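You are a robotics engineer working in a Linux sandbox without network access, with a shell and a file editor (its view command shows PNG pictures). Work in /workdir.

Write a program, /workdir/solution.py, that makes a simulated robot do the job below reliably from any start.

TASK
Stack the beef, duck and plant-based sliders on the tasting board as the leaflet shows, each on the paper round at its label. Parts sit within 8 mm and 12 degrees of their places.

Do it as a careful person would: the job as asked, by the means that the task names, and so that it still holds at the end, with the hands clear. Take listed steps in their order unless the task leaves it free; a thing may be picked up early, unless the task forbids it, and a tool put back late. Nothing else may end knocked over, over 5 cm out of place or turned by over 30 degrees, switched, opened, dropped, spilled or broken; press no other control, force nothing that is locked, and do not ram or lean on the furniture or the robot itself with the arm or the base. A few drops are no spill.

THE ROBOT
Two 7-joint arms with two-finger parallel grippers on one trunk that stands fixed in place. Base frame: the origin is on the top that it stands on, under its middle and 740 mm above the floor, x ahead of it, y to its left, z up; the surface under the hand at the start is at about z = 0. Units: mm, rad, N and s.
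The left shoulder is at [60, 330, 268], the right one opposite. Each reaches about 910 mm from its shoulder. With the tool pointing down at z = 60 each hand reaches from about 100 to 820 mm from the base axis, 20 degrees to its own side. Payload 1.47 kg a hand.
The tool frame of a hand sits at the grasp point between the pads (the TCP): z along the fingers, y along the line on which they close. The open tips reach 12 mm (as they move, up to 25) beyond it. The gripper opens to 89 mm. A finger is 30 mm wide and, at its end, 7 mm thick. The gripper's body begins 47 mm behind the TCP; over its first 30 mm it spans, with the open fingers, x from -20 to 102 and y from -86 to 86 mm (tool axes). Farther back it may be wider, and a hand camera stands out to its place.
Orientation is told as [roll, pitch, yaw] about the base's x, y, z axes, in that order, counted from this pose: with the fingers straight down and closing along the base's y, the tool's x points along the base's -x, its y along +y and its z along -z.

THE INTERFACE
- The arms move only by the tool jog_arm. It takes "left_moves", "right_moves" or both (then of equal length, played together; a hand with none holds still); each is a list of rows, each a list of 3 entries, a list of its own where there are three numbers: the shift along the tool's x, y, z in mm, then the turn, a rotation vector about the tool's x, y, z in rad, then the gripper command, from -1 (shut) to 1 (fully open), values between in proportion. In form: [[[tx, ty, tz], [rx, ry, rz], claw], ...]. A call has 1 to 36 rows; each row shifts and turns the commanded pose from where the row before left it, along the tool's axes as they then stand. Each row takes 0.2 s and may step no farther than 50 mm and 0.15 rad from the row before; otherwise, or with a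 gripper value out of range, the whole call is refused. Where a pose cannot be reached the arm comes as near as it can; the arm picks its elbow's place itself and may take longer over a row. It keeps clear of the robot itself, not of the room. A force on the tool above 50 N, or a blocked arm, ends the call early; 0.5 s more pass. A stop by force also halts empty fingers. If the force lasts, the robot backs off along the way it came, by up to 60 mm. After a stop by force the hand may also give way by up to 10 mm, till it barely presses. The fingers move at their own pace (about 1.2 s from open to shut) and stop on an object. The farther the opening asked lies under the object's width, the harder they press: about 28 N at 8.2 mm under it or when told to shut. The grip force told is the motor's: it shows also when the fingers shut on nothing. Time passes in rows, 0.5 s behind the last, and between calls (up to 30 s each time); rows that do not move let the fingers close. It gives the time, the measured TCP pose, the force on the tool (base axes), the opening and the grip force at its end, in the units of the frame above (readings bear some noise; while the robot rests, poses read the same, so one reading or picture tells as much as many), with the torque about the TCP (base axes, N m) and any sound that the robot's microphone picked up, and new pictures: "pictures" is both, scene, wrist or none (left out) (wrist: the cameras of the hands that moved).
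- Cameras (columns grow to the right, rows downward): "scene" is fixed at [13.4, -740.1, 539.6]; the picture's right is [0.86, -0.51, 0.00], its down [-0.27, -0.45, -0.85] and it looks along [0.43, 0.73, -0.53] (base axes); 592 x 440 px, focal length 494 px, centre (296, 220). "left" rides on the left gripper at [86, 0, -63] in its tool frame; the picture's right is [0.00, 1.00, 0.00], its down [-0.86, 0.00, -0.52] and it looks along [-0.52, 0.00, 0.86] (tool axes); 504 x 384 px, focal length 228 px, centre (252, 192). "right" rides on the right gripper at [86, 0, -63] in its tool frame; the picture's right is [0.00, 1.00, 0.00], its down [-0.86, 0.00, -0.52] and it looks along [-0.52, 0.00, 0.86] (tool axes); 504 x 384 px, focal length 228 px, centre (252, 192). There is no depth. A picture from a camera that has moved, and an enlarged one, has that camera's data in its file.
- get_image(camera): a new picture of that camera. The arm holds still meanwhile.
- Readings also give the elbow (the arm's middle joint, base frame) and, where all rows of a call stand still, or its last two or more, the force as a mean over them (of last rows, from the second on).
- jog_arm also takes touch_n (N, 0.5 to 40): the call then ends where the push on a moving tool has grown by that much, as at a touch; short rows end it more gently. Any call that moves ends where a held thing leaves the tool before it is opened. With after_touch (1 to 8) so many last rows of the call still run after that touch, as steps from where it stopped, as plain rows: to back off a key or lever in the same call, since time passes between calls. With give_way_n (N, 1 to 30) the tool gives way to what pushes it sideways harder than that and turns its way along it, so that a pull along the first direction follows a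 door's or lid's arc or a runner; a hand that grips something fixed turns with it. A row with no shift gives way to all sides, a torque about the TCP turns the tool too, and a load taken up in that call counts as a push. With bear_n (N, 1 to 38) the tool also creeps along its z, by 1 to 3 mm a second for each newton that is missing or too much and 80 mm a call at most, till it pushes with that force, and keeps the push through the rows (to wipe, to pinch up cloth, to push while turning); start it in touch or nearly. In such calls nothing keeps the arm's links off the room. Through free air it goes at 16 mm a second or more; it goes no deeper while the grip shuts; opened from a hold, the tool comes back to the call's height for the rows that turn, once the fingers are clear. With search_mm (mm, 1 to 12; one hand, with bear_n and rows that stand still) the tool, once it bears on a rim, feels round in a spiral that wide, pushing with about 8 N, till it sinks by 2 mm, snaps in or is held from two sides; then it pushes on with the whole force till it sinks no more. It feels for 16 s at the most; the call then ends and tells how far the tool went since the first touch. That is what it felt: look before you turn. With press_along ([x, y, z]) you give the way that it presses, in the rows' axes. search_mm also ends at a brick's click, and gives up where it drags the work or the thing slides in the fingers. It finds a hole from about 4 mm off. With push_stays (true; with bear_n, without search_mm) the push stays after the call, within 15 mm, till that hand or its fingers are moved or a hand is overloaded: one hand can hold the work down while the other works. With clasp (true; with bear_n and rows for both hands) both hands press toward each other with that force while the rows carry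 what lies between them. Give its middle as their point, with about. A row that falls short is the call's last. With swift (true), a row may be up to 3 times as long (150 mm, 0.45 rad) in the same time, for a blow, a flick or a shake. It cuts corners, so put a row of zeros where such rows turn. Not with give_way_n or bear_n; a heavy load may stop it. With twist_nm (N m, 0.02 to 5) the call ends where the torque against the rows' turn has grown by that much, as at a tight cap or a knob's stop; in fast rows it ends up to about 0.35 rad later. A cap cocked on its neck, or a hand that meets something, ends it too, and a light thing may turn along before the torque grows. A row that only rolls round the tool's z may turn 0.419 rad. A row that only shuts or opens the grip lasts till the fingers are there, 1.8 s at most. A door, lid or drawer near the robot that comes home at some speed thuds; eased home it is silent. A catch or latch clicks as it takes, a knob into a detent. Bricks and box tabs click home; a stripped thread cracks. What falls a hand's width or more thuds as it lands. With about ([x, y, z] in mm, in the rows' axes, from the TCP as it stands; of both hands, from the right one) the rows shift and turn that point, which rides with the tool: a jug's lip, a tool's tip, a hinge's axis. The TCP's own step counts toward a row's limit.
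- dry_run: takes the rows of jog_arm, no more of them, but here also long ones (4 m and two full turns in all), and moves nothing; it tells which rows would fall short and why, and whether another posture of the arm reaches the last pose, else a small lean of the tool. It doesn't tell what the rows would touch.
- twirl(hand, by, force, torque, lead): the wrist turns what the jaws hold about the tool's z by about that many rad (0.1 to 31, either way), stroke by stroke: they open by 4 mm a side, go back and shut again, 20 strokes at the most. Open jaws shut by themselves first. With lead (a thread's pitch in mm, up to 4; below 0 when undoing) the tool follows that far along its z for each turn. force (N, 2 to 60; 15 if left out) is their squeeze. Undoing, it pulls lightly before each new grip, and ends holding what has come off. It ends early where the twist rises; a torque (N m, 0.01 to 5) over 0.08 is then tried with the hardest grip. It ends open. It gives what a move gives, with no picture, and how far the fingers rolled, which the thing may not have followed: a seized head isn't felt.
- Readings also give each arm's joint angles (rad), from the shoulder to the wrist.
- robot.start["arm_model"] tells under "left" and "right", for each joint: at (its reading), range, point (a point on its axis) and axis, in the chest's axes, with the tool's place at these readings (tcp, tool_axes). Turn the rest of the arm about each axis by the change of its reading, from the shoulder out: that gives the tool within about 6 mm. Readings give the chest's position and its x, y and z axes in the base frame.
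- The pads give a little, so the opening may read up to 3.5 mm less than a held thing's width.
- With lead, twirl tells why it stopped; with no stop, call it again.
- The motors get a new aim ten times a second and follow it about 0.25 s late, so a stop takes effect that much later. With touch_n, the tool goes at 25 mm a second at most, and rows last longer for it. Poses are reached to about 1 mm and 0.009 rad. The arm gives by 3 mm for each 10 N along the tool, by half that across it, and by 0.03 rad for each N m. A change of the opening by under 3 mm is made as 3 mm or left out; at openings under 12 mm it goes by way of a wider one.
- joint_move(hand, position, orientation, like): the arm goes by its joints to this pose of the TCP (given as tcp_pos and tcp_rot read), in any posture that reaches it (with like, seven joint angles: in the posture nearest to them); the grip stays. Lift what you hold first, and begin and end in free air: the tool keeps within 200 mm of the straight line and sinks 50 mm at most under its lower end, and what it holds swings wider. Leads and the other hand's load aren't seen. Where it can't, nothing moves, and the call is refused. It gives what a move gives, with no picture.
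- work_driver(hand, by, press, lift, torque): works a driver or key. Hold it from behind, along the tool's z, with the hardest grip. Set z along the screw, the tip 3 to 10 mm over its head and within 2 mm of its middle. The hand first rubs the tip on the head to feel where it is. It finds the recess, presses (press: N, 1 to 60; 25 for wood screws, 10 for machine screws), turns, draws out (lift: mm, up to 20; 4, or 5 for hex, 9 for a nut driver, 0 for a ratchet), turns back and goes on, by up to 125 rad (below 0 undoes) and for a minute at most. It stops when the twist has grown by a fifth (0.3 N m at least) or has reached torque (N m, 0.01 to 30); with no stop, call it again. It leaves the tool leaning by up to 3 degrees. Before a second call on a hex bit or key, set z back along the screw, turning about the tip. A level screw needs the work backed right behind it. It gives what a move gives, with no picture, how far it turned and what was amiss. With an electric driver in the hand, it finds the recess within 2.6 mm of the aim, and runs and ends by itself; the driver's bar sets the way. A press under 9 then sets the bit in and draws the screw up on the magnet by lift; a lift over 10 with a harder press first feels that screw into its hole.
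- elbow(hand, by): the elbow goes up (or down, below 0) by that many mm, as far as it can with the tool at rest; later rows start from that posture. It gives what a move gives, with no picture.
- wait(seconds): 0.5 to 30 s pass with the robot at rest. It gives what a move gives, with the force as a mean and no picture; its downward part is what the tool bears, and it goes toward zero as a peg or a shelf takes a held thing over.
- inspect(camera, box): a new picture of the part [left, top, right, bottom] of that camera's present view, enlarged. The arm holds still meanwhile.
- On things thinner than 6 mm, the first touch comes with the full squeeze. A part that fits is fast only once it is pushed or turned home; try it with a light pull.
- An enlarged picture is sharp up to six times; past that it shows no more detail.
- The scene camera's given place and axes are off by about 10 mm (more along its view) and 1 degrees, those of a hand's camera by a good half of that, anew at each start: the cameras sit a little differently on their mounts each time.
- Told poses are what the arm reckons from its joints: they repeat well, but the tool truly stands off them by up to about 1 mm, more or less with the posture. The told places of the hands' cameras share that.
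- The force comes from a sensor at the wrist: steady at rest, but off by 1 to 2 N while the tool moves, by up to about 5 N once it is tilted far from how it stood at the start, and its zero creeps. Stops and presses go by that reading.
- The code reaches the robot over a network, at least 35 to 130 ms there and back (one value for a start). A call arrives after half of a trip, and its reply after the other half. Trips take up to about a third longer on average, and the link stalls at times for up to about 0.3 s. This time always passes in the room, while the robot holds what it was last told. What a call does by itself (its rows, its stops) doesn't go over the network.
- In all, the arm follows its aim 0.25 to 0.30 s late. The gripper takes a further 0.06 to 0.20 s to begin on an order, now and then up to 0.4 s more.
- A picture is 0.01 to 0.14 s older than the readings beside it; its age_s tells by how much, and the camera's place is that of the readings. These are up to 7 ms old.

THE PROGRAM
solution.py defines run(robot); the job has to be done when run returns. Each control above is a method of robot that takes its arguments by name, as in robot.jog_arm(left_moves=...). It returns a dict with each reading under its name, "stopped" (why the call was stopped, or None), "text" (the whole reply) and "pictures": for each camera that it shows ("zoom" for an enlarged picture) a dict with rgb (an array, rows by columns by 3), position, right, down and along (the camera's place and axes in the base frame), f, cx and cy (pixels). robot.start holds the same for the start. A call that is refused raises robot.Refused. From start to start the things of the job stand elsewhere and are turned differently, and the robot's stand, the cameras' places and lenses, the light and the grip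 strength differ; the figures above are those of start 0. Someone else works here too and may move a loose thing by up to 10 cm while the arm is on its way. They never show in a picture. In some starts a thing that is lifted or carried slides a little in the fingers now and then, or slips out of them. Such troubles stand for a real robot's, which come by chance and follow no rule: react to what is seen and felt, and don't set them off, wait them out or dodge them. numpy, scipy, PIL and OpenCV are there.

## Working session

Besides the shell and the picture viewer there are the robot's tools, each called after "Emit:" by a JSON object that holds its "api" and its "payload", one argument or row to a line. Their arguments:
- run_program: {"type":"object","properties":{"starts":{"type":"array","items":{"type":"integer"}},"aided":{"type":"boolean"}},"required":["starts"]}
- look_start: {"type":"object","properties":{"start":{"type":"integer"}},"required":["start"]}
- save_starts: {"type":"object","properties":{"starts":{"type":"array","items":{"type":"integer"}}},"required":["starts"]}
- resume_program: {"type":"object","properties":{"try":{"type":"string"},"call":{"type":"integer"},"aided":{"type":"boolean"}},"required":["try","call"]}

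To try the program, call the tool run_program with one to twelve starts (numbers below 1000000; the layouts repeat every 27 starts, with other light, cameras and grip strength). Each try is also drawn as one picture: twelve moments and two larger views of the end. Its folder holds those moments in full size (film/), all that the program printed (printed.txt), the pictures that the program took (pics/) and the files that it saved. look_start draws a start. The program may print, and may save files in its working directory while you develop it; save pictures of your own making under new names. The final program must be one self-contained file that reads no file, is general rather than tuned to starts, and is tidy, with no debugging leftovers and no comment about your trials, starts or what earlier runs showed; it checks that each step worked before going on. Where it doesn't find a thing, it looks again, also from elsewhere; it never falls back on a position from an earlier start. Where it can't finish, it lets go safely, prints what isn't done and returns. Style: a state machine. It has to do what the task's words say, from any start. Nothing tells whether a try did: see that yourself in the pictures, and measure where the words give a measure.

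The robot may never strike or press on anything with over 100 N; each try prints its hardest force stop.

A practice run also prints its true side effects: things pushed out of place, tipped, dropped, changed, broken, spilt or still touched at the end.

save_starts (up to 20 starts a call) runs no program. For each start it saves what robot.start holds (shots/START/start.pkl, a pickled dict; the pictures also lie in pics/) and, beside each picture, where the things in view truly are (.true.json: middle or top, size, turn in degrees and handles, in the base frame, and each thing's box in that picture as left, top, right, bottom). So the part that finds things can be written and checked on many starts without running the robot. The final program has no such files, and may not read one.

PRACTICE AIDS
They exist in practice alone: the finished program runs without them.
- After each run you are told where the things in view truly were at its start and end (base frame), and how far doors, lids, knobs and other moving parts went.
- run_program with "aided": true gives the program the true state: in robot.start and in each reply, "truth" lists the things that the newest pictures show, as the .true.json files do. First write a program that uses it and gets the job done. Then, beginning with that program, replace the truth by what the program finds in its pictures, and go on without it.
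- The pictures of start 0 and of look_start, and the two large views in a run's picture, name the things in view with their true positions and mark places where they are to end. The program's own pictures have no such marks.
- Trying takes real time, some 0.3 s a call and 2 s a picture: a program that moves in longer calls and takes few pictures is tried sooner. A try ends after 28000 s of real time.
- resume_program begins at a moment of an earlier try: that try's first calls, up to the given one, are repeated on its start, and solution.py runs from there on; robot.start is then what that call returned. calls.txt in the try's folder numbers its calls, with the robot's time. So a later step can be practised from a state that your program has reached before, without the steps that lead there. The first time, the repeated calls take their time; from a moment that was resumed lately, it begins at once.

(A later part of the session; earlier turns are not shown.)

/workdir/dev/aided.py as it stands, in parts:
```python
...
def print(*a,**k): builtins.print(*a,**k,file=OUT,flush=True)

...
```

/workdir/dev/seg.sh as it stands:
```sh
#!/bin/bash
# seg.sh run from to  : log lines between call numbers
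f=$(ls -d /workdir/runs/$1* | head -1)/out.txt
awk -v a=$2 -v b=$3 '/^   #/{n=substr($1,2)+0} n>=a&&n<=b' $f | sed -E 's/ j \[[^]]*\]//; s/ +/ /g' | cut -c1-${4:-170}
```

Emit:
{"api": "run_program", "payload": {
  "starts": [151,159,161,163,140,155],
  "aided": true
}}

```text
start 151: the program ran to its end; ended at 678 s after 536 calls; force stops 0; side effects: none; picture: runs/036_start151/film.png
truly, at the start (base frame, mm): tasting board middle [338.0, 47.0, 8.0], turned -93.0 degrees; slider bun heel middle [176.0, 452.0, 12.0], turned -88.0 degrees; cheddar beef patty middle [248.0, -188.0, 10.0], turned -108.0 degrees; cheddar beef patty middle [277.0, -376.0, 10.0], turned -108.0 degrees; pickle slice middle [196.0, -350.0, 9.0], turned -108.0 degrees; sesame slider crown middle [261.0, 455.0, 18.0], turned -88.0 degrees; slider bun heel middle [179.0, 367.0, 12.0], turned -88.0 degrees; white cheese duck patty middle [384.0, -321.0, 11.0], turned -108.0 degrees; tomato slice middle [329.0, -214.0, 9.0], turned -108.0 degrees; red onion slice middle [303.0, -295.0, 9.0], turned -108.0 degrees; sesame slider crown middle [264.0, 370.0, 18.0], turned -88.0 degrees; slider bun heel middle [181.0, 282.0, 12.0], turned -88.0 degrees; tomato slice middle [358.0, -402.0, 9.0], turned -108.0 degrees; plain plant-based patty middle [222.0, -269.0, 11.0], turned -108.0 degrees; pickle slice middle [410.0, -240.0, 9.0], turned -108.0 degrees; sesame slider crown middle [266.0, 285.0, 18.0], turned -88.0 degrees
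truly, at the end (base frame, mm): tasting board middle [338.0, 47.0, 8.0], turned -93.0 degrees; slider bun heel middle [356.0, 141.0, 24.0], turned -137.0 degrees; cheddar beef patty middle [355.0, 142.0, 37.0], turned -92.0 degrees; cheddar beef patty middle [357.0, 141.0, 48.0], turned -93.0 degrees; sesame slider crown middle [356.0, 140.0, 77.0], turned -113.0 degrees; slider bun heel middle [354.0, 45.0, 24.0], turned -124.0 degrees; white cheese duck patty middle [352.0, 45.0, 38.0], turned -93.0 degrees; tomato slice middle [346.0, -48.0, 37.0], turned -96.0 degrees; red onion slice middle [351.0, 47.0, 59.0], turned -84.0 degrees; sesame slider crown middle [352.0, 45.0, 78.0], turned -118.0 degrees; slider bun heel middle [350.0, -52.0, 24.0], turned -100.0 degrees; tomato slice middle [352.0, 47.0, 50.0], turned -66.0 degrees; plain plant-based patty middle [348.0, -49.0, 49.0], turned -96.0 degrees; pickle slice middle [357.0, 141.0, 58.0], turned -90.0 degrees; sesame slider crown middle [347.0, -49.0, 79.0], turned -100.0 degrees; shallow bun pan middle [221.0, 368.0, 6.0], turned -88.0 degrees
The beef slider is stacked.
The duck slider is stacked.
The plant slider is stacked.
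t=678 calls=536 cpu=25 carry(beef3 #311) search(beef3 #321) grasp(beef3 #329) approach(beef4 #495)

start 159: the program ran to its end; ended at 674 s after 511 calls; force stops 0; side effects: none; picture: runs/036_start159/film.png
truly, at the start (base frame, mm): tasting board middle [259.0, -9.0, 8.0], turned -90.0 degrees; slider bun heel middle [235.0, 438.0, 12.0], turned -75.0 degrees; cheddar beef patty middle [187.0, -274.0, 10.0], turned -77.0 degrees; cheddar beef patty middle [307.0, -421.0, 10.0], turned -77.0 degrees; pickle slice middle [225.0, -440.0, 9.0], turned -77.0 degrees; sesame slider crown middle [317.0, 459.0, 18.0], turned -75.0 degrees; slider bun heel middle [256.0, 355.0, 12.0], turned -75.0 degrees; white cheese duck patty middle [372.0, -319.0, 11.0], turned -77.0 degrees; tomato slice middle [270.0, -255.0, 9.0], turned -77.0 degrees; red onion slice middle [289.0, -338.0, 9.0], turned -77.0 degrees; sesame slider crown middle [338.0, 377.0, 18.0], turned -75.0 degrees; slider bun heel middle [278.0, 273.0, 12.0], turned -75.0 degrees; tomato slice middle [390.0, -402.0, 9.0], turned -77.0 degrees; plain plant-based patty middle [206.0, -357.0, 11.0], turned -77.0 degrees; pickle slice middle [353.0, -236.0, 9.0], turned -77.0 degrees; sesame slider crown middle [360.0, 295.0, 18.0], turned -75.0 degrees
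truly, at the end (base frame, mm): tasting board middle [259.0, -9.0, 8.0], turned -90.0 degrees; slider bun heel middle [273.0, 84.0, 24.0], turned -84.0 degrees; cheddar beef patty middle [275.0, 86.0, 37.0], turned 3.0 degrees; cheddar beef patty middle [275.0, 88.0, 48.0], turned -1.0 degrees; sesame slider crown middle [274.0, 85.0, 77.0], turned -147.0 degrees; slider bun heel middle [272.0, -10.0, 24.0], turned -105.0 degrees; white cheese duck patty middle [275.0, -11.0, 38.0], turned -91.0 degrees; tomato slice middle [273.0, -105.0, 37.0], turned -89.0 degrees; red onion slice middle [274.0, -8.0, 59.0], turned -47.0 degrees; sesame slider crown middle [273.0, -10.0, 78.0], turned -112.0 degrees; slider bun heel middle [271.0, -105.0, 24.0], turned -99.0 degrees; tomato slice middle [274.0, -9.0, 50.0], turned -41.0 degrees; plain plant-based patty middle [275.0, -103.0, 49.0], turned -46.0 degrees; pickle slice middle [274.0, 85.0, 58.0], turned -53.0 degrees; sesame slider crown middle [272.0, -104.0, 79.0], turned -100.0 degrees; shallow bun pan middle [297.0, 366.0, 6.0], turned -75.0 degrees
The beef slider is stacked.
The duck slider is stacked.
The plant slider is stacked.
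t=674 calls=511 cpu=33

start 161: the program ran to its end; ended at 669 s after 490 calls; force stops 0; side effects: none; picture: runs/036_start161/film.png
truly, at the start (base frame, mm): tasting board middle [323.0, 13.0, 8.0], turned -92.0 degrees; slider bun heel middle [314.0, 438.0, 12.0], turned -89.0 degrees; cheddar beef patty middle [254.0, -216.0, 10.0], turned -102.0 degrees; cheddar beef patty middle [303.0, -400.0, 10.0], turned -102.0 degrees; pickle slice middle [219.0, -383.0, 9.0], turned -102.0 degrees; sesame slider crown middle [399.0, 439.0, 18.0], turned -89.0 degrees; slider bun heel middle [316.0, 353.0, 12.0], turned -89.0 degrees; white cheese duck patty middle [403.0, -334.0, 11.0], turned -102.0 degrees; tomato slice middle [337.0, -233.0, 9.0], turned -102.0 degrees; red onion slice middle [320.0, -316.0, 9.0], turned -102.0 degrees; sesame slider crown middle [401.0, 354.0, 18.0], turned -89.0 degrees; slider bun heel middle [317.0, 268.0, 12.0], turned -89.0 degrees; tomato slice middle [386.0, -417.0, 9.0], turned -102.0 degrees; plain plant-based patty middle [237.0, -299.0, 11.0], turned -102.0 degrees; pickle slice middle [420.0, -250.0, 9.0], turned -102.0 degrees; sesame slider crown middle [402.0, 269.0, 18.0], turned -89.0 degrees
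truly, at the end (base frame, mm): tasting board middle [323.0, 13.0, 8.0], turned -92.0 degrees; slider bun heel middle [342.0, 108.0, 24.0], turned -113.0 degrees; cheddar beef patty middle [341.0, 107.0, 37.0], turned -93.0 degrees; cheddar beef patty middle [340.0, 109.0, 48.0], turned -93.0 degrees; pickle slice middle [330.0, -82.0, 60.0], turned -71.0 degrees; sesame slider crown middle [342.0, 108.0, 77.0], turned -78.0 degrees; slider bun heel middle [337.0, 14.0, 24.0], turned -119.0 degrees; white cheese duck patty middle [337.0, 13.0, 38.0], turned -94.0 degrees; tomato slice middle [332.0, -82.0, 37.0], turned -102.0 degrees; red onion slice middle [335.0, 14.0, 59.0], turned -78.0 degrees; sesame slider crown middle [337.0, 13.0, 78.0], turned -120.0 degrees; slider bun heel middle [333.0, -82.0, 24.0], turned -156.0 degrees; tomato slice middle [336.0, 14.0, 50.0], turned -65.0 degrees; plain plant-based patty middle [332.0, -82.0, 49.0], turned -83.0 degrees; pickle slice middle [340.0, 106.0, 58.0], turned -108.0 degrees; sesame slider crown middle [333.0, -80.0, 79.0], turned -91.0 degrees
The beef slider is stacked.
The duck slider is stacked.
The plant slider is stacked.
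t=669 calls=490 cpu=23 approach(beef4 #425) search(beef4 #435)

start 163: the program ran to its end; ended at 650 s after 472 calls; force stops 0; side effects: none; picture: runs/036_start163/film.png
truly, at the start (base frame, mm): tasting board middle [285.0, -43.0, 8.0], turned -95.0 degrees; slider bun heel middle [335.0, 406.0, 12.0], turned -105.0 degrees; cheddar beef patty middle [202.0, -326.0, 10.0], turned -75.0 degrees; cheddar beef patty middle [329.0, -467.0, 10.0], turned -75.0 degrees; pickle slice middle [247.0, -490.0, 9.0], turned -75.0 degrees; sesame slider crown middle [418.0, 383.0, 18.0], turned -105.0 degrees; slider bun heel middle [313.0, 324.0, 12.0], turned -105.0 degrees; white cheese duck patty middle [388.0, -363.0, 11.0], turned -75.0 degrees; tomato slice middle [284.0, -303.0, 9.0], turned -75.0 degrees; red onion slice middle [306.0, -385.0, 9.0], turned -75.0 degrees; sesame slider crown middle [395.0, 301.0, 18.0], turned -105.0 degrees; slider bun heel middle [291.0, 242.0, 12.0], turned -105.0 degrees; tomato slice middle [411.0, -445.0, 9.0], turned -75.0 degrees; plain plant-based patty middle [224.0, -408.0, 11.0], turned -75.0 degrees; pickle slice middle [366.0, -281.0, 9.0], turned -75.0 degrees; sesame slider crown middle [373.0, 219.0, 18.0], turned -105.0 degrees
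truly, at the end (base frame, mm): tasting board middle [235.0, -82.0, 8.0], turned -95.0 degrees; slider bun heel middle [257.0, 12.0, 24.0], turned -105.0 degrees; cheddar beef patty middle [260.0, 12.0, 37.0], turned -5.0 degrees; cheddar beef patty middle [258.0, 10.0, 48.0], turned -7.0 degrees; sesame slider crown middle [258.0, 13.0, 77.0], turned -99.0 degrees; slider bun heel middle [249.0, -82.0, 24.0], turned -135.0 degrees; white cheese duck patty middle [251.0, -85.0, 38.0], turned -95.0 degrees; tomato slice middle [240.0, -178.0, 37.0], turned -93.0 degrees; red onion slice middle [250.0, -83.0, 59.0], turned -45.0 degrees; sesame slider crown middle [249.0, -82.0, 78.0], turned -112.0 degrees; slider bun heel middle [239.0, -178.0, 24.0], turned -166.0 degrees; tomato slice middle [250.0, -83.0, 50.0], turned -86.0 degrees; plain plant-based patty middle [241.0, -178.0, 49.0], turned -39.0 degrees; pickle slice middle [259.0, 11.0, 58.0], turned -51.0 degrees; sesame slider crown middle [241.0, -177.0, 79.0], turned -117.0 degrees; shallow filling pan middle [306.0, -385.0, 6.0], turned -75.0 degrees
The beef slider is stacked.
The duck slider is stacked.
The plant slider is stacked.
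t=650 calls=472 cpu=33

start 140: the program ran to its end; ended at 595 s after 466 calls; force stops 0; side effects: none; picture: runs/036_start140/film.png
truly, at the start (base frame, mm): tasting board middle [308.0, 238.0, 8.0], turned -8.0 degrees; slider bun heel middle [339.0, 606.0, 12.0], turned -111.0 degrees; cheddar beef patty middle [163.0, 30.0, 10.0], turned -77.0 degrees; cheddar beef patty middle [284.0, -117.0, 10.0], turned -77.0 degrees; pickle slice middle [201.0, -136.0, 9.0], turned -77.0 degrees; sesame slider crown middle [418.0, 576.0, 18.0], turned -111.0 degrees; slider bun heel middle [309.0, 527.0, 12.0], turned -111.0 degrees; white cheese duck patty middle [348.0, -15.0, 11.0], turned -77.0 degrees; tomato slice middle [246.0, 49.0, 9.0], turned -77.0 degrees; red onion slice middle [265.0, -34.0, 9.0], turned -77.0 degrees; sesame slider crown middle [388.0, 496.0, 18.0], turned -111.0 degrees; slider bun heel middle [278.0, 447.0, 12.0], turned -111.0 degrees; tomato slice middle [367.0, -97.0, 9.0], turned -77.0 degrees; plain plant-based patty middle [182.0, -53.0, 11.0], turned -77.0 degrees; pickle slice middle [329.0, 68.0, 9.0], turned -77.0 degrees; sesame slider crown middle [357.0, 417.0, 18.0], turned -111.0 degrees
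truly, at the end (base frame, mm): tasting board middle [308.0, 238.0, 8.0], turned -8.0 degrees; slider bun heel middle [217.0, 264.0, 24.0], turned -142.0 degrees; cheddar beef patty middle [215.0, 265.0, 37.0], turned 172.0 degrees; cheddar beef patty middle [215.0, 265.0, 48.0], turned -98.0 degrees; pickle slice middle [215.0, 266.0, 58.0], turned -109.0 degrees; sesame slider crown middle [216.0, 264.0, 77.0], turned 141.0 degrees; slider bun heel middle [311.0, 252.0, 24.0], turned -135.0 degrees; white cheese duck patty middle [309.0, 251.0, 38.0], turned -8.0 degrees; tomato slice middle [404.0, 237.0, 37.0], turned -77.0 degrees; red onion slice middle [310.0, 251.0, 59.0], turned -71.0 degrees; sesame slider crown middle [310.0, 252.0, 78.0], turned -128.0 degrees; slider bun heel middle [404.0, 238.0, 24.0], turned 171.0 degrees; tomato slice middle [309.0, 251.0, 50.0], turned -59.0 degrees; plain plant-based patty middle [404.0, 238.0, 49.0], turned -72.0 degrees; sesame slider crown middle [403.0, 239.0, 79.0], turned -86.0 degrees; shallow bun pan middle [348.0, 511.0, 6.0], turned -111.0 degrees
The beef slider is stacked.
The duck slider is stacked.
The plant slider is stacked.
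t=595 calls=466 cpu=21

start 155: the program ran to its end; ended at 492 s after 417 calls; force stops 0; side effects: none; picture: runs/036_start155/film.png
truly, at the start (base frame, mm): tasting board middle [285.0, 11.0, 8.0], turned 129.0 degrees; slider bun heel middle [210.0, 437.0, 12.0], turned -88.0 degrees; cheddar beef patty middle [237.0, -233.0, 10.0], turned -92.0 degrees; cheddar beef patty middle [315.0, -406.0, 10.0], turned -92.0 degrees; pickle slice middle [230.0, -403.0, 9.0], turned -92.0 degrees; sesame slider crown middle [295.0, 440.0, 18.0], turned -88.0 degrees; slider bun heel middle [213.0, 352.0, 12.0], turned -88.0 degrees; white cheese duck patty middle [403.0, -325.0, 11.0], turned -92.0 degrees; tomato slice middle [322.0, -237.0, 9.0], turned -92.0 degrees; red onion slice middle [318.0, -322.0, 9.0], turned -92.0 degrees; sesame slider crown middle [298.0, 355.0, 18.0], turned -88.0 degrees; slider bun heel middle [216.0, 267.0, 12.0], turned -88.0 degrees; tomato slice middle [400.0, -410.0, 9.0], turned -92.0 degrees; plain plant-based patty middle [233.0, -318.0, 11.0], turned -92.0 degrees; pickle slice middle [407.0, -240.0, 9.0], turned -92.0 degrees; sesame slider crown middle [301.0, 270.0, 18.0], turned -88.0 degrees
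truly, at the end (base frame, mm): tasting board middle [203.0, -4.0, 8.0], turned 129.0 degrees; slider bun heel middle [133.0, 61.0, 24.0], turned -160.0 degrees; cheddar beef patty middle [253.0, -86.0, 37.0], turned -140.0 degrees; cheddar beef patty middle [253.0, -85.0, 48.0], turned -141.0 degrees; pickle slice middle [230.0, -403.0, 9.0], turned -92.0 degrees; sesame slider crown middle [295.0, 440.0, 18.0], turned -88.0 degrees; slider bun heel middle [193.0, -13.0, 24.0], turned -123.0 degrees; white cheese duck patty middle [192.0, -11.0, 39.0], turned -50.0 degrees; tomato slice middle [78.0, 3.0, 5.0], turned -18.0 degrees; red onion slice middle [318.0, -322.0, 9.0], turned -92.0 degrees; sesame slider crown middle [298.0, 355.0, 18.0], turned -88.0 degrees; slider bun heel middle [252.0, -87.0, 24.0], turned -100.0 degrees; tomato slice middle [400.0, -410.0, 9.0], turned -92.0 degrees; plain plant-based patty middle [233.0, -318.0, 11.0], turned -92.0 degrees; sesame slider crown middle [252.0, -87.0, 77.0], turned -105.0 degrees; shallow bun pan middle [256.0, 354.0, 6.0], turned -88.0 degrees
No way was found to take the tomato slice.
No way was found to take the tomato slice.
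The beef slider is stacked.
The duck slider is not done. It lacks: tomato slice, onion slice, bun crown.
The plant slider is not done. It lacks: tomato slice, plant-based patty, pickle slice, bun crown.
t=492 calls=417 cpu=30 carry(plant1 #183) search(plant1 #197) approach( #335)
```

```bash
cd /workdir/dev; ./seg.sh 036_start155 160 260 200
```

```text
 #160 jog_a r1 [ 322.3 -238.1 28.7] rot [0.0, -0.0, 2.19] w 62.0 ff 0.2 F [0.3 0.2 0.1] 
 #161 jog_a r1 [ 321.9 -238.4 29. ] rot [-0.01, -0.0, 2.19] w 49.2 ff 0.8 F [0.5 0. 0.5] 
 #162 wait r [ 321.8 -238.4 29. ] rot [-0.01, -0.0, 2.19] w 49.2 ff 0.5 F [0.6 0. 0.5] 
 #163 wait r [ 321.8 -238.4 29. ] rot [-0.01, -0.0, 2.19] w 49.2 ff 1.3 F [0.4 0. 0.7] 
 GRIP grasp tomato_slice 1.0 49.2 0.9
 #164 jog_a r3 [ 321.8 -238.3 49.1] rot [-0.0, -0.0, 2.19] w 49.2 ff 0.4 F [ 0.1 0.1 -0.3] 
 #165 look 39
 fit tomato slice [ 320.8 -235.3 28.2] tilt 0 yaw 0 score 0.54 moved [-0.3 1.8 -0.4] err [-1.2 0.7 -0.8] ttilt 0
 #166 wait r [ 321.8 -238.2 48.9] rot [0.0, -0.0, 2.19] w 49.2 ff 0.1 F [ 0.2 0.2 -0.2] 
 #167 wait r [ 321.9 -238.2 48.9] rot [0.0, -0.0, 2.19] w 49.2 ff 0.9 F [ 0.1 0.2 -0.3] 
 #168 wait r [ 321.9 -238.2 48.9] rot [0.0, -0.0, 2.19] w 49.2 ff 0.7 F [ 0.1 0.2 -0.3] 
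 #169 wait r [ 321.9 -238.2 48.9] rot [0.0, -0.0, 2.19] w 49.2 ff 0.4 F [ 0.1 0.2 -0.3] 
 #170 wait r [ 321.9 -238.2 48.9] rot [0.0, -0.0, 2.19] w 49.2 ff 0.4 F [ 0.1 0.3 -0.3] 
 #171 wait r [ 321.9 -238.2 48.9] rot [0.0, -0.0, 2.19] w 49.2 ff 0.2 F [ 0.1 0.2 -0.2] 
 #172 wait r [ 321.9 -238.2 48.9] rot [0.0, -0.0, 2.19] w 49.2 ff 0.3 F [ 0.1 0.3 -0.3] 
 GRIP grasp tomato_slice 1.0 49.2 0.4
== carry t=235 ('plant', 1) tomato slice
 #173 jog_a r30 [133.4 62. 71.1] rot [0.01, -0.01, -2.51] w 48.8 ff 0.1 F [ 0.2 0.3 -0.1] 
 #174 look 40
 fit tomato slice [133.5 59.2 57.6] tilt 0 yaw 1 score 0.31 moved [ 1.2 -2.1 7. ] err [55.5 56.2 52.6] ttilt 0
 #175 wait r [133.3 61.9 71.1] rot [0.01, -0.01, -2.51] w 48.8 ff 0.1 F [ 0.2 0.3 -0.2] 
 #176 wait r [133.3 61.9 71.1] rot [0.01, -0.01, -2.51] w 48.8 ff 0.1 F [ 0.2 0.2 -0.1] 
 #177 wait r [133.3 61.9 71.1] rot [0.01, -0.01, -2.51] w 48.8 ff 0.2 F [0.2 0.2 0. ] 
 #178 wait r [133.3 61.9 71.1] rot [0.01, -0.01, -2.51] w 48.8 ff 0.1 F [0.2 0.3 0. ] 
 #179 wait r [133.3 61.9 71.1] rot [0.01, -0.01, -2.51] w 48.8 ff 0.0 F [0.2 0.2 0. ] 
 #180 wait r [133.3 61.9 71.1] rot [0.01, -0.01, -2.51] w 48.8 ff 0.1 F [0.2 0.2 0. ] 
 #181 wait r [133.3 61.9 71.1] rot [0.01, -0.01, -2.51] w 48.8 ff 0.0 F [ 0.2 0.2 -0.1] 
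 GRIP carry tomato_slice 1.0 48.8 0.1
 #182 jog_a r3 [133.1 61.4 111.1] rot [-0.0, -0.0, -2.51] w 48.8 ff 0.0 F [ 0.6 -0.1 -0.3] 
 #183 jog_a r1 [133. 61.6 111.4] rot [-0.0, -0.0, -2.51] w 62.0 ff 0.1 F [ 0.2 0.3 -0.1] 
== choose t=251 ('plant', 1) None
== search t=251 ('plant', 1) None
 #184 jog_a r5 [133.7 62.6 199.5] rot [-0.0, -0.0, -2.75] w 62.0 ff 0.1 F [ 0.1 0.4 -0.1] 
 #185 look 41
 #186 jog_a r19 [133.9 62.3 199.2] rot [-0.0, 0.0, -0.76] w 62.0 ff 0.1 F [ 0.3 0.3 -0.3] 
 #187 look 42
 stray tomato slice [77.2 3. 5. ] tilt 0 score 0.76 err [-0.8 -0. 0. ] ttilt 0
 stray tomato slice [77.2 3. 5. ] tilt 0 score 0.76 err [-0.8 -0. 0. ] ttilt 0
 #188 jog_a r7 [ 79.7 5.6 133.8] rot [-0.0, -0.0, -0.25] w 62.0 ff 0.0 F [ 0.3 0.4 -0.2] right hand out of reach, approached as far as the arm can: row 6 (row 6: the arm would meet the robot's body; s
 #189 jog_a r1 [ 79.9 5.8 133.9] rot [-0.0, -0.0, -0.25] w 62.0 ff 0.1 F [ 0.2 0.4 -0.1] right hand out of reach, approached as far as the arm can: row 1 (row 1: the arm would meet the robot's body; s
 #190 jog_a r3 [ 80.1 5.6 190.1] rot [-0.0, -0.0, -0.25] w 62.0 ff 0.0 F [ 0.3 0.3 -0.3] 
 #191 joint r [ 80.4 6.1 190. ] rot [0.0, -0.0, -0.25] w 62.0 ff 0.1 F [ 0.1 0.2 -0.3] 
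 #192 jog_a r4 [ 78.3 4. 158.8] rot [-0.01, 0.0, -0.24] w 62.0 ff 0.1 F [ 0.1 0.3 -0.1] right hand out of reach, approached as far as the arm can: row 3 (row 3: the arm would meet the robot's body; sh
 #193 look 43
 #194 jog_a r14 [ 77.7 2.5 129.6] rot [0.0, -0.0, -1.62] w 62.0 ff 0.1 F [0.2 0.1 0. ] 
 #195 look 44
 #196 jog_a r14 [ 76.8 3.3 129.8] rot [-0.0, -0.0, -3.02] w 62.0 ff 0.0 F [ 0.2 0.4 -0.1] 
 #197 look 45
 measured [77.4 2.8 5. ] tilt 0 score 0.76 err [-0.6 -0.2 0. ] ttilt 0
== choose t=272 ('plant', 1) tomato slice
== approach t=272 ('plant', 1) tomato slice
 #198 wait r [ 76.8 3.3 129.9] rot [-0.0, -0.0, -3.02] w 62.0 ff 0.0 F [ 0.2 0.4 -0.1] 
 #199 dry right hand would fall short: row 7 (row 7: the arm would meet the robot's body; short by 50.0 mm and 0.0 rad; another posture of the arm reaches the last pose)
 #200 dry right hand would fall short: row 7, 8, 9, 10, 11, 12, 13, 14, 15, 16, 17 (row 7: the arm would meet the robot's body; short by 50.0 mm and 0.0 rad; another posture of the arm reaches the las
 #201 dry right hand would fall short: row 7 (row 7: the arm would meet the robot's body; short by 50.0 mm and 0.0 rad; another posture of the arm reaches the last pose)
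 #202 jog_a r4 [ 77.1 3.6 190.7] rot [0.0, 0.0, -3.02] w 62.0 ff 0.1 F [ 0. 0.5 -0.1] 
 #203 joint r [ 76.9 3.4 190.7] rot [-0.0, 0.0, -3.02] w 62.0 ff 0.0 F [ 0.2 0.2 -0.2] 
 #204 dry right hand would fall short: row 7 (row 7: the arm would meet the robot's body; short by 50.0 mm and 0.0 rad; another posture of the arm reaches the last pose)
 #205 dry right hand would fall short: row 7, 8, 9, 10, 11, 12, 13, 14 (row 7: the arm would meet the robot's body; short by 50.0 mm and 0.0 rad; another posture of the arm reaches the last pose)
 #206 dry right hand would fall short: row 7 (row 7: the arm would meet the robot's body; short by 50.0 mm and 0.0 rad; another posture of the arm reaches the last pose)
 #207 dry right hand would fall short: row 7, 8, 9, 10, 11, 12, 13, 14, 15, 16, 17, 18 (row 7: the arm would meet the robot's body; short by 50.0 mm and 0.0 rad; another posture of the arm reaches the
 #208 dry right hand would fall short: row 5, 6 (row 5: the arm would meet the robot's body; short by 48.0 mm and 0.0 rad; another posture of the arm reaches the last pose)
 #209 dry right hand would fall short: row 12, 13, 14, 15, 16, 17, 18, 19 (row 12: the arm would meet the robot's body; short by 8.0 mm and 0.244 rad; another posture of the arm reaches the last pose)
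 #210 dry right hand would fall short: row 7, 8, 9, 10, 11, 12, 13, 14, 15, 16, 17, 18 (row 7: the arm would meet the robot's body; short by 50.0 mm and 0.0 rad; another posture of the arm reaches the
 #211 dry right hand would fall short: row 13, 14, 15, 16, 17, 18, 19 (row 13: the arm would meet the robot's body; short by 8.0 mm and 0.244 rad; another posture of the arm reaches the last pose)
 #212 dry right hand would fall short: row 11, 12, 13, 14, 15, 16, 17, 18 (row 11: the arm would meet the robot's body; short by 8.0 mm and 0.244 rad; another posture of the arm reaches the last pose)
 #213 dry right hand would fall short: row 7, 8, 9, 10, 11, 12, 13, 14, 15, 16, 17, 18, 19, 20 (row 7: the arm would meet the robot's body; short by 50.0 mm and 0.0 rad; another posture of the arm rea
 #214 dry right hand would fall short: row 13, 14, 15, 16, 17, 18, 19, 20, 21, 22 (row 13: the arm would meet the robot's body; short by 4.0 mm and 0.122 rad; another posture of the arm reaches the la
 #215 dry right hand would fall short: row 10, 11, 12, 13, 14, 15, 16, 17 (row 10: the arm would meet the robot's body; short by 4.0 mm and 0.122 rad; another posture of the arm reaches the last pose)
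 #216 jog_a r24 [ 308.2 -643.1 262.6] rot [0.0, 0.0, -2.6] w 62.0 ff 0.0 F [ 0. 0.3 -0.2] 
 #217 jog_a r1 [ 308.2 -643.4 260.5] rot [-0.0, 0.0, -2.6] w 62.0 ff 0.2 F [ 0.3 0.2 -0.2] 
 #218 wait l [307.7 643.3 261.5] rot [-0.0, -0.0, 2.6] w 65.6 ff 0.1 F [-0.1 0.4 -0.1] 
 #219 jog_a l2 [307.6 643.3 261.4] rot [0.0, 0.0, 2.6] w 65.6 ff 0.0 F [-0.2 0.7 -0.1] 
 #220 joint l [307.3 643.1 260.7] rot [-0.0, 0.0, 2.6] w 65.6 ff 0.1 F [-0.1 -0.1 0.3] 
 #221 dry left hand would fall short: row 19, 20 (row 19: the arm would meet the robot's body; short by 46.0 mm and 0.0 rad; another posture of the arm reaches the last pose)
 #222 dry left hand would fall short: row 18, 19, 20 (row 18: the arm would meet the robot's body; short by 46.0 mm and 0.0 rad; another posture of the arm reaches the last pose)
 #223 dry left hand would fall short: row 19, 20 (row 19: the arm would meet the robot's body; short by 46.0 mm and 0.0 rad; another posture of the arm reaches the last pose)
 #224 jog_a l2 [307.4 643.6 261.1] rot [0.0, -0.0, 2.6] w 65.6 ff 0.1 F [ 0.2 0.2 -0.3] 
 #225 joint l [307.4 643.5 260.9] rot [0.0, -0.0, 2.6] w 65.6 ff 0.1 F [-0.3 0.5 -0.2] 
 #226 dry left hand would fall short: row 19, 20, 21, 22 (row 19: the arm would meet the robot's body; short by 48.0 mm and 0.0 rad; another posture of the arm reaches the last pose)
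 #227 dry left hand would fall short: row 19, 20, 21, 22, 23, 24, 25 (row 19: the arm would meet the robot's body; short by 48.0 mm and 0.0 rad; another posture of the arm reaches the last pose)
 #228 dry left hand would fall short: row 19, 20 (row 19: the arm would meet the robot's body; short by 48.0 mm and 0.0 rad; another posture of the arm reaches the last pose)
 #229 dry left hand would fall short: row 17, 18, 19, 20, 21, 22, 23, 24 (row 17: the arm would meet the robot's body; short by 49.0 mm and 0.0 rad; another posture of the arm reaches the last pose)
 #230 dry left hand would fall short: row 19, 21, 22, 23 (row 19: the arm would meet the robot's body; short by 7.0 mm and 0.0 rad; another posture of the arm reaches the last pose)
 #231 dry left hand would fall short: row 18 (row 18: the arm would meet the robot's body; short by 9.0 mm and 0.0 rad; another posture of the arm reaches the last pose)
 #232 dry left hand would fall short: row 19 (row 19: the arm would meet the robot's body; short by 9.0 mm and 0.0 rad; another posture of the arm reaches the last pose)
 #233 dry left hand would fall short: row 17 (row 17: the arm would meet the robot's body; short by 46.0 mm and 0.0 rad; another posture of the arm reaches the last pose)
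 #234 dry left hand would fall short: row 17, 18, 19, 20, 21, 22, 23, 24, 25 (row 17: the arm would meet the robot's body; short by 48.0 mm and 0.0 rad; another posture of the arm reaches the last pos
 #235 dry left hand would fall short: row 19, 21 (row 19: the arm would meet the robot's body; short by 9.0 mm and 0.0 rad; another posture of the arm reaches the last pose)
 #236 dry left hand would fall short: row 17 (row 17: the arm would meet the robot's body; short by 9.0 mm and 0.0 rad; another posture of the arm reaches the last pose)
 #237 dry left hand would fall short: row 16 (row 16: the arm would meet the robot's body; short by 9.0 mm and 0.0 rad; another posture of the arm reaches the last pose)
== review t=291 None None
 #238 jog_a l19 [193.1 -12.2 107.6] rot [0.0, 0.0, 2.74] w 65.6 ff 0.1 F [-0.2 0.2 -0.1] 
 #239 look 46
 #240 jog_a l16 [193.6 -12.4 107.6] rot [-0.0, 0.0, 1.14] w 65.6 ff 0.0 F [-0.2 0.2 0.4] 
 #241 look 47
 board [-0.8 0. ] yaw -0.1 score 0.48
 fit bun heel [193. -13.9 25.2] tilt 1 yaw 39 score 0.81 moved [ 0.4 -1.7 1.2] err [-0. -0.9 1.2] ttilt 0
 #242 jog_a l5 [252.1 -86.2 107.5] rot [-0.0, -0.0, 1.21] w 65.6 ff 0.1 F [-0.3 -0.1 -0.3] 
 #243 look 48
 #244 jog_a l16 [252. -86.3 107.4] rot [0.0, 0.0, 2.8] w 65.6 ff 0.0 F [-0.3 0.2 -0.3] 
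 #245 look 49
 board [-0.2 -0.6] yaw -0.1 score 0.48
 fit bun heel [252.3 -87.3 24.9] tilt 1 yaw 39 score 0.81 moved [-0.2 -1.3 0.9] err [ 0.3 -0.3 0.9] ttilt 0
== choose t=306 None None
== approach t=306 ('duck', 1) duck patty
 #246 jog_a l21 [308.7 643.7 260.4] rot [0.0, 0.0, 2.6] w 65.6 ff 0.1 F [0.1 0. 0. ] 
 #247 wait r [ 308.1 -643.4 260.5] rot [-0.0, 0.0, -2.6] w 62.0 ff 0.1 F [ 0.2 0.3 -0.2] 
 #248 jog_a r2 [ 308.1 -643.4 260.5] rot [-0.0, 0.0, -2.6] w 62.0 ff 0.0 F [ 0.2 0.4 -0.3] 
 #249 joint r [ 308.3 -643.6 260.7] rot [-0.0, 0.0, -2.6] w 62.0 ff 0.0 F [ 0.2 0.4 -0.3] 
 #251 jog_a r1 [ 308.2 -643.6 260.5] rot [-0.0, 0.0, -2.6] w 70.8 ff 0.0 F [ 0.2 0.4 -0.1] 
 #252 jog_a r1 [ 308.2 -643.6 260.5] rot [-0.0, 0.0, -2.6] w 66.0 ff 0.1 F [ 0.2 0.3 -0.1] 
 #253 jog_a r11 [ 401.4 -323.7 74.2] rot [0.0, -0.0, 3.14] w 66.0 ff 0.0 F [0.1 0.3 0.1] 
 #254 look 50
 fit duck patty [ 402.2 -324.9 10.5] tilt 0 yaw -2 score 0.86 moved [ 0.7 -0.5 0. ] err [-0.8 0.1 -0.5] ttilt 0
 fit onion slice [ 317.2 -321.3 8.5] tilt 0 yaw 0 score 0.81 moved [0. 0.3 0. ] err [-0.8 0.7 -0.5] ttilt 0
 fit pickle slice [ 405.9 -240.5 8.5] tilt 0 yaw 0 score 0.77 moved [0.6 0.3 0. ] err [-1.1 -0.5 -0.5] ttilt 0
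 fit tomato slice [ 398.8 -409.5 9. ] tilt 0 yaw 0 score 0.74 moved [ 0.5 -0.6 0. ] err [-1.2 0.5 0. ] ttilt 0
 #255 jog_a r3 [ 403. -326.2 43.1] rot [-0.0, -0.0, 3.14] w 66.0 ff 0.1 F [ 0. 0.3 -0.3] 
 #256 look 51
 fit duck patty [ 402.5 -324.8 10.5] tilt 0 yaw -3 score 0.83 moved [0.3 0.1 0. ] err [-0.5 0.2 -0.5] ttilt 0
== grasp t=322 ('duck', 1) duck patty
 plan [66.0, 3.14, 0.0, 3.86, 0.0]
 #257 jog_a r11 [ 403. -324.2 23.4] rot [0.0, 0.0, 3.14] w 66.0 ff 0.1 F [0. 0.8 0.7] stopped in row 11 (right hand): the force on the tool changed by as mu
 #258 jog_a r1 [ 402.9 -325.7 27.9] rot [-0.0, 0.0, 3.14] w 66.0 ff 0.1 F [ 0. 0.2 -0.2] 
 #259 jog_a r1 [ 402.6 -325.3 27.9] rot [0.0, 0.0, -3.14] w 53.2 ff 0.3 F [-0.1 0.1 0. ] 
 #260 wait r [ 402.6 -325.4 27.9] rot [0.0, 0.0, -3.14] w 53.2 ff 1.0 F [0.1 0.2 0. ] 
```

View /workdir/runs/036_start155/film.png

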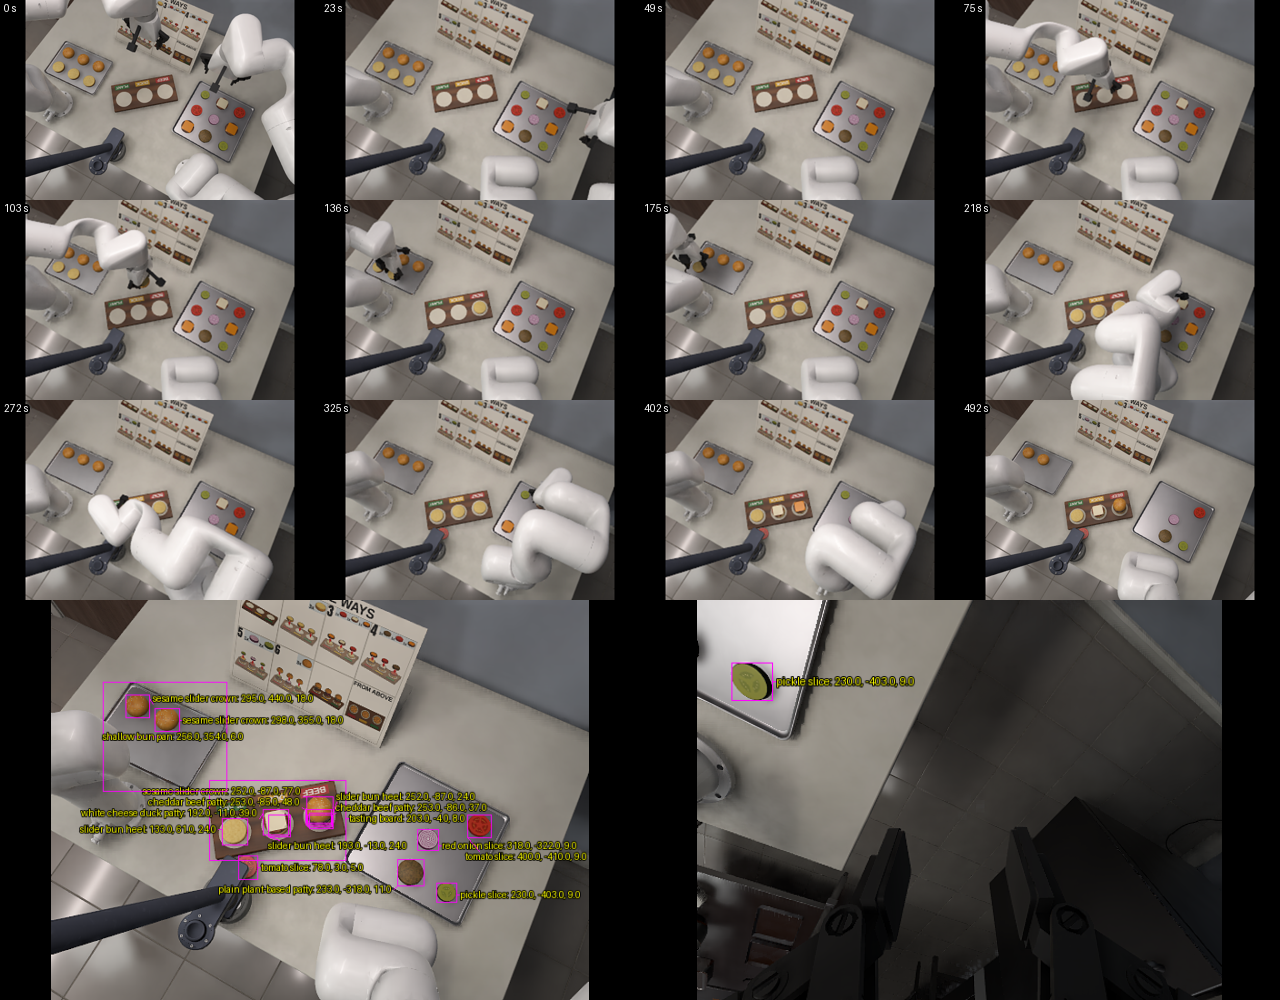

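```bash
cd /workdir/runs; for d in 02[4-9]_* 03[0-6]_*; do [ -f $d/out.txt ] && { n=$(grep -c "^== grasp" $d/out.txt); echo "$d grasps=$n $(grep -h '^t=' $d/printed.txt | cut -c1-150)"; }; done; head -12 030_start151/calls.txt; for d in 027_* 030_*; do echo -n "$d $(wc -l < $d/calls.txt)  "; done; ls 030_start151; ./../dev/seg.sh 036_start151 288 335 150 | grep -v wait
```

```text
024_start14 grasps=15 t=1360 calls=1121 cpu=23
024_start15 grasps=15 t=1182 calls=894 cpu=28 approach(duck0 #74)
024_start17 grasps=15 t=1465 calls=1229 cpu=23
025_start12 grasps=22 t=1255 calls=901 cpu=87 
025_start18 grasps=23 t=1100 calls=796 cpu=49 
025_start19 grasps=22 t=1033 calls=737 cpu=43 
025_start20 grasps=19 t=814 calls=613 cpu=32 
026_start22 grasps=15 t=613 calls=446 cpu=40 SHIFT(2, 0) #49 SHIFT(1, 0) #81 SHIFT(0, 0) #111 SHIFT(1, 2) #245 SHIFT(1, 4) #401
028_start132 grasps=15 t=568 calls=440 cpu=19
028_start140 grasps=16 t=700 calls=518 cpu=23 unseen 1 carry(plant1 #141) search(plant1 #151) search(duck2 #290)
028_start142 grasps=16 t=662 calls=484 cpu=27 carry(duck2 #246) search(duck2 #256)
029_start143 grasps=15 t=605 calls=436 cpu=21 approach(duck0 #74)
029_start144 grasps=15 t=610 calls=445 cpu=22
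029_start145 grasps=15 t=575 calls=442 cpu=22 approach(duck4 #377)
029_start146 grasps=15 t=622 calls=451 cpu=23 approach(plant1 #174) search(plant1 #184)
029_start147 grasps=15 t=573 calls=440 cpu=21
029_start148 grasps=15 t=618 calls=443 cpu=22 approach(duck1 #153)
034_start132 grasps=16 t=2249 calls=514 cpu=30 grasp(plant2 #297) search(plant2 #307)
034_start146 grasps=15 t=2161 calls=466 cpu=23 approach(duck1 #165)
034_start147 grasps=18 t=2585 calls=551 cpu=27 grasp(plant2 #278) search(plant2 #288) grasp(plant2 #307) search(plant2 #317) grasp(plant2 #336) search(plant2 #346)
034_start159 grasps=16 t=2256 calls=541 cpu=32 grasp(plant2 #298) search(plant2 #308)
035_start151 grasps=21 t=884 calls=720 cpu=29 check(duck0 #103) search(duck0 #113) approach(beef1 #190) carry(beef3 #401) search(beef3 #411) carry(beef3 #451) search(beef3 #
035_start155 grasps=15 t=620 calls=484 cpu=21 approach(plant0 #103)
035_start159 grasps=15 t=672 calls=517 cpu=25
035_start161 grasps=16 t=772 calls=569 cpu=24 carry(duck1 #185) search(duck1 #199)
035_start162 grasps=15 t=678 calls=527 cpu=20
035_start163 grasps=16 t=760 calls=572 cpu=22 grasp(duck2 #280) search(duck2 #297)
035_start164 grasps=15 t=618 calls=504 cpu=20
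035_start165 grasps=15 t=697 calls=512 cpu=19
036_start140 grasps=15 t=595 calls=466 cpu=21
036_start151 grasps=17 t=678 calls=536 cpu=25 carry(beef3 #311) search(beef3 #321) grasp(beef3 #329) approach(beef4 #495)
036_start155 grasps=9 t=492 calls=417 cpu=30 carry(plant1 #183) search(plant1 #197) approach( #335)
036_start159 grasps=15 t=674 calls=511 cpu=33
036_start161 grasps=15 t=669 calls=490 cpu=23 approach(beef4 #425) search(beef4 #435)
036_start163 grasps=15 t=650 calls=472 cpu=33
1 5.4 s jog_arm
2 6.4 s wait
3 10.2 s jog_arm
4 10.2 s get_image
5 12.2 s jog_arm
6 12.3 s get_image
7 14.3 s jog_arm
8 14.3 s get_image
9 16.5 s jog_arm
10 16.5 s get_image
11 19.3 s jog_arm
12 20.4 s wait
027_start131 432  027_start132 532  027_start133 460  027_start134 439  027_start135 429  027_start136 447  027_start137 449  027_start138 431  027_start139 463  027_start140 510  027_start141 430  027_start142 515  030_start149 438  030_start150 428  030_start151 486  030_start152 428  030_start153 433  030_start154 437  030_start155 484  030_start156 434  030_start157 430  030_start158 432  030_start159 437  030_start160 450  calls.txt
film
film.png
pics
printed.txt
solution.py
 #288 look 72
 fit pickle slice [ 409.4 -241.1 8.5] tilt 0 yaw 0 score 0.80 moved [ 0.1 -0.1 0. ] err [-0.6 -1.1 -0.5] ttilt 0
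== grasp t=370 ('beef', 3) pickle slice
 plan [52.0, 4.29, 0.0, 4.19, 0.0]
 #289 jog_a r9 [ 409.3 -240.8 26.4] rot [0.0, 0.0, -1.99] w 52.0 ff 0.0 F [0.4 0. 0.7] stopped in row 9 (right hand): the force on the tool changed by
 #290 jog_a r1 [ 409.3 -241. 29.5] rot [0.0, 0.0, -1.99] w 52.0 ff 0.0 F [ 0. -0.3 0.1] 
 #291 jog_a r1 [ 409.1 -240.9 30.5] rot [0.0, 0.0, -1.99] w 39.3 ff 0.0 F [ 0. -0.2 0.1] 
 GRIP grasp pickle_slice 1.0 39.3 0.0
 #294 jog_a r1 [ 409.1 -240.9 30.5] rot [0.0, 0.0, -1.99] w 43.9 ff 0.0 F [ 0. -0.2 0. ] 
 #295 jog_a r1 [ 409.1 -240.9 30.5] rot [0.0, 0.0, -1.99] w 38.7 ff 1.7 F [ 0.1 -0.1 0.1] 
 GRIP grasp pickle_slice 1.5 38.7 1.2
 #298 jog_a r3 [ 409.3 -241. 50.2] rot [0.0, 0.0, -1.99] w 38.7 ff 0.9 F [ 0. -0.3 0.1] 
 #299 look 73
 fit pickle slice [ 408.6 -242.1 27.3] tilt 0 yaw -0 score 0.81 moved [-0.9 -0.8 -0.7] err [-1.4 -2.1 -0.7] ttilt 0
== carry t=381 ('beef', 3) pickle slice
 #300 jog_a r32 [354.9 140.3 97.2] rot [-0.0, 0.0, -2.09] w 38.0 ff 0.0 F [0.1 0. 0. ] 
 #301 jog_a r1 [354.9 140.3 95.6] rot [0.0, -0.0, -2.09] w 38.0 ff 0.0 F [0.2 0. 0.1] 
 #302 look 74
 fit pickle slice [355.1 139.8 76. ] tilt 0 yaw -6 score 0.03 moved [ 0. -0.2 2.6] err [-74.9 133.8 71. ] ttilt 0
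 GRIP carry pickle_slice 1.5 38.0 0.1
 #310 jog_a r2 [354.7 140.2 134.6] rot [0.0, -0.0, -2.09] w 38.0 ff 0.1 F [-0.2 -0.6 -0.4] 
 #311 jog_a r1 [355.2 140.5 135.8] rot [0.0, -0.0, -2.09] w 52.0 ff 0.0 F [ 0. -0.1 0.2] 
== choose t=399 ('beef', 3) None
== search t=399 ('beef', 3) None
 #312 jog_a r11 [355.3 140.2 199.4] rot [0.01, 0.0, -1.13] w 52.0 ff 0.1 F [ 0. -0.1 0.1] 
 #313 look 75
 #314 jog_a r19 [355.4 140.1 199.5] rot [-0.0, -0.0, -3.14] w 52.0 ff 0.1 F [0. 0.1 0.2] 
 #315 look 76
 stray pickle slice [429.6 1. -1.6] tilt 1 score 0.84 err [-0.4 -5. -6.6] ttilt 0
 #316 jog_a r8 [421.1 1.3 130.1] rot [0.0, 0.0, 2.47] w 52.0 ff 0.2 F [-0.1 0. 0.2] 
 #317 look 77
 #318 jog_a r14 [422.1 0.8 129.9] rot [-0.0, 0.0, -2.41] w 52.0 ff 0.0 F [-0.2 -0.1 0.3] 
 #319 look 78
 #320 jog_a r14 [429.8 0.9 130.4] rot [0.0, -0.0, -1.01] w 52.0 ff 0.1 F [-0.1 -0.1 0.1] 
 #321 look 79
 measured [428.8 4.6 4.5] tilt 0 score 0.79 err [-1.2 -1.4 -0.5] ttilt 0
== choose t=416 ('beef', 3) pickle slice
== approach t=416 ('beef', 3) pickle slice
 #324 jog_a r9 [429.2 5.2 73.2] rot [-0.0, -0.0, -0.21] w 52.0 ff 0.0 F [-0.2 0. 0.4] 
 #325 look 80
 fit pickle slice [427.5 5.3 4.5] tilt 0 yaw 0 score 0.74 moved [-1.3 0.7 0. ] err [-2.5 -0.7 -0.5] ttilt 0
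 #326 jog_a r3 [427.3 5.5 36.9] rot [-0.0, -0.0, -0.21] w 52.0 ff 0.1 F [0. 0.1 0.8] 
 #327 look 81
 fit pickle slice [428.8 5.4 4.5] tilt 0 yaw 0 score 0.66 moved [1.3 0.1 0. ] err [-1.2 -0.6 -0.5] ttilt 0
== grasp t=421 ('beef', 3) pickle slice
 plan [52.0, 6.07, 0.0, 4.82, 0.0]
 #328 jog_a r8 [427.2 5.4 36.5] rot [-0.0, -0.0, -0.21] w 52.0 ff 0.1 F [0. 0. 0.3] stopped in row 2 (right hand): the force on the tool changed by as
 #329 jog_a r2 [426.6 4.3 66.9] rot [0.0, 0.0, -0.21] w 52.0 ff 0.1 F [-0.6 -0.1 0.2] 
== choose t=423 ('beef', 3) pickle slice
== approach t=423 ('beef', 3) pickle slice
 #332 jog_a r23 [429.4 6.1 75.9] rot [-0.0, 0.28, -2.61] w 52.0 ff 0.0 F [-0.1 0. 0.4] 
 #333 look 82
 fit pickle slice [428.9 5.6 4.5] tilt 0 yaw 0 score 0.79 moved [0.1 0.3 0. ] err [-1.1 -0.4 -0.5] ttilt 0
 #334 jog_a r3 [428.4 5.4 40.8] rot [0.0, 0.28, -2.62] w 52.0 ff 0.0 F [-0.2 0. 0.3] 
 #335 look 83
 fit pickle slice [428.9 5.1 4.5] tilt 0 yaw 0 score 0.82 moved [ 0. -0.5 0. ] err [-1.1 -0.9 -0.5] ttilt 0
== grasp t=431 ('beef', 3) pickle slice
 plan [52.0, 3.67, -0.28, 3.98, -0.28]
```

```bash
cd /workdir/runs/036_start155; ls pics | sed -n '80,95p'; python3 - <<'E'
from PIL import Image
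import glob
fs=sorted(glob.glob('pics/*.png'))
fs=[f for f in fs if 'scene' not in f]
print(fs[41:50])
W=Image.new('RGB',(504*3,384*2))
for i,f in enumerate(fs[43:49]): W.paste(Image.open(f),(504*(i%3),384*(i//3)))
W.save('/workdir/dev/post.png')
E
grep -n "dry" out.txt | head -3 | cut -c1-300
```

```text
160_left.png
183_right.json
183_right.png
185_right.json
185_right.png
192_right.json
192_right.png
202_right.json
202_right.png
214_right.json
214_right.png
217_right.json
217_right.png
223_right.json
223_right.png
225_right.json
['pics/192_right.png', 'pics/202_right.png', 'pics/214_right.png', 'pics/217_right.png', 'pics/223_right.png', 'pics/225_right.png', 'pics/228_right.png', 'pics/271_left.png', 'pics/273_left.png']
194:   #140 dry right hand would fall short: row 20, 21 (row 20: the arm would meet the robot's body; short by 6.0 mm and 0.0 rad; another posture of the arm reaches the last pose)
195:   #141 dry right hand would fall short: row 21 (row 21: the arm would meet the robot's body; short by 50.0 mm and 0.07 rad; another posture of the arm reaches the last pose)
196:   #142 dry right hand would fall short: row 21 (row 21: the arm would meet the robot's body; short by 38.0 mm and 0.035 rad; another posture of the arm reaches the last pose)
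```

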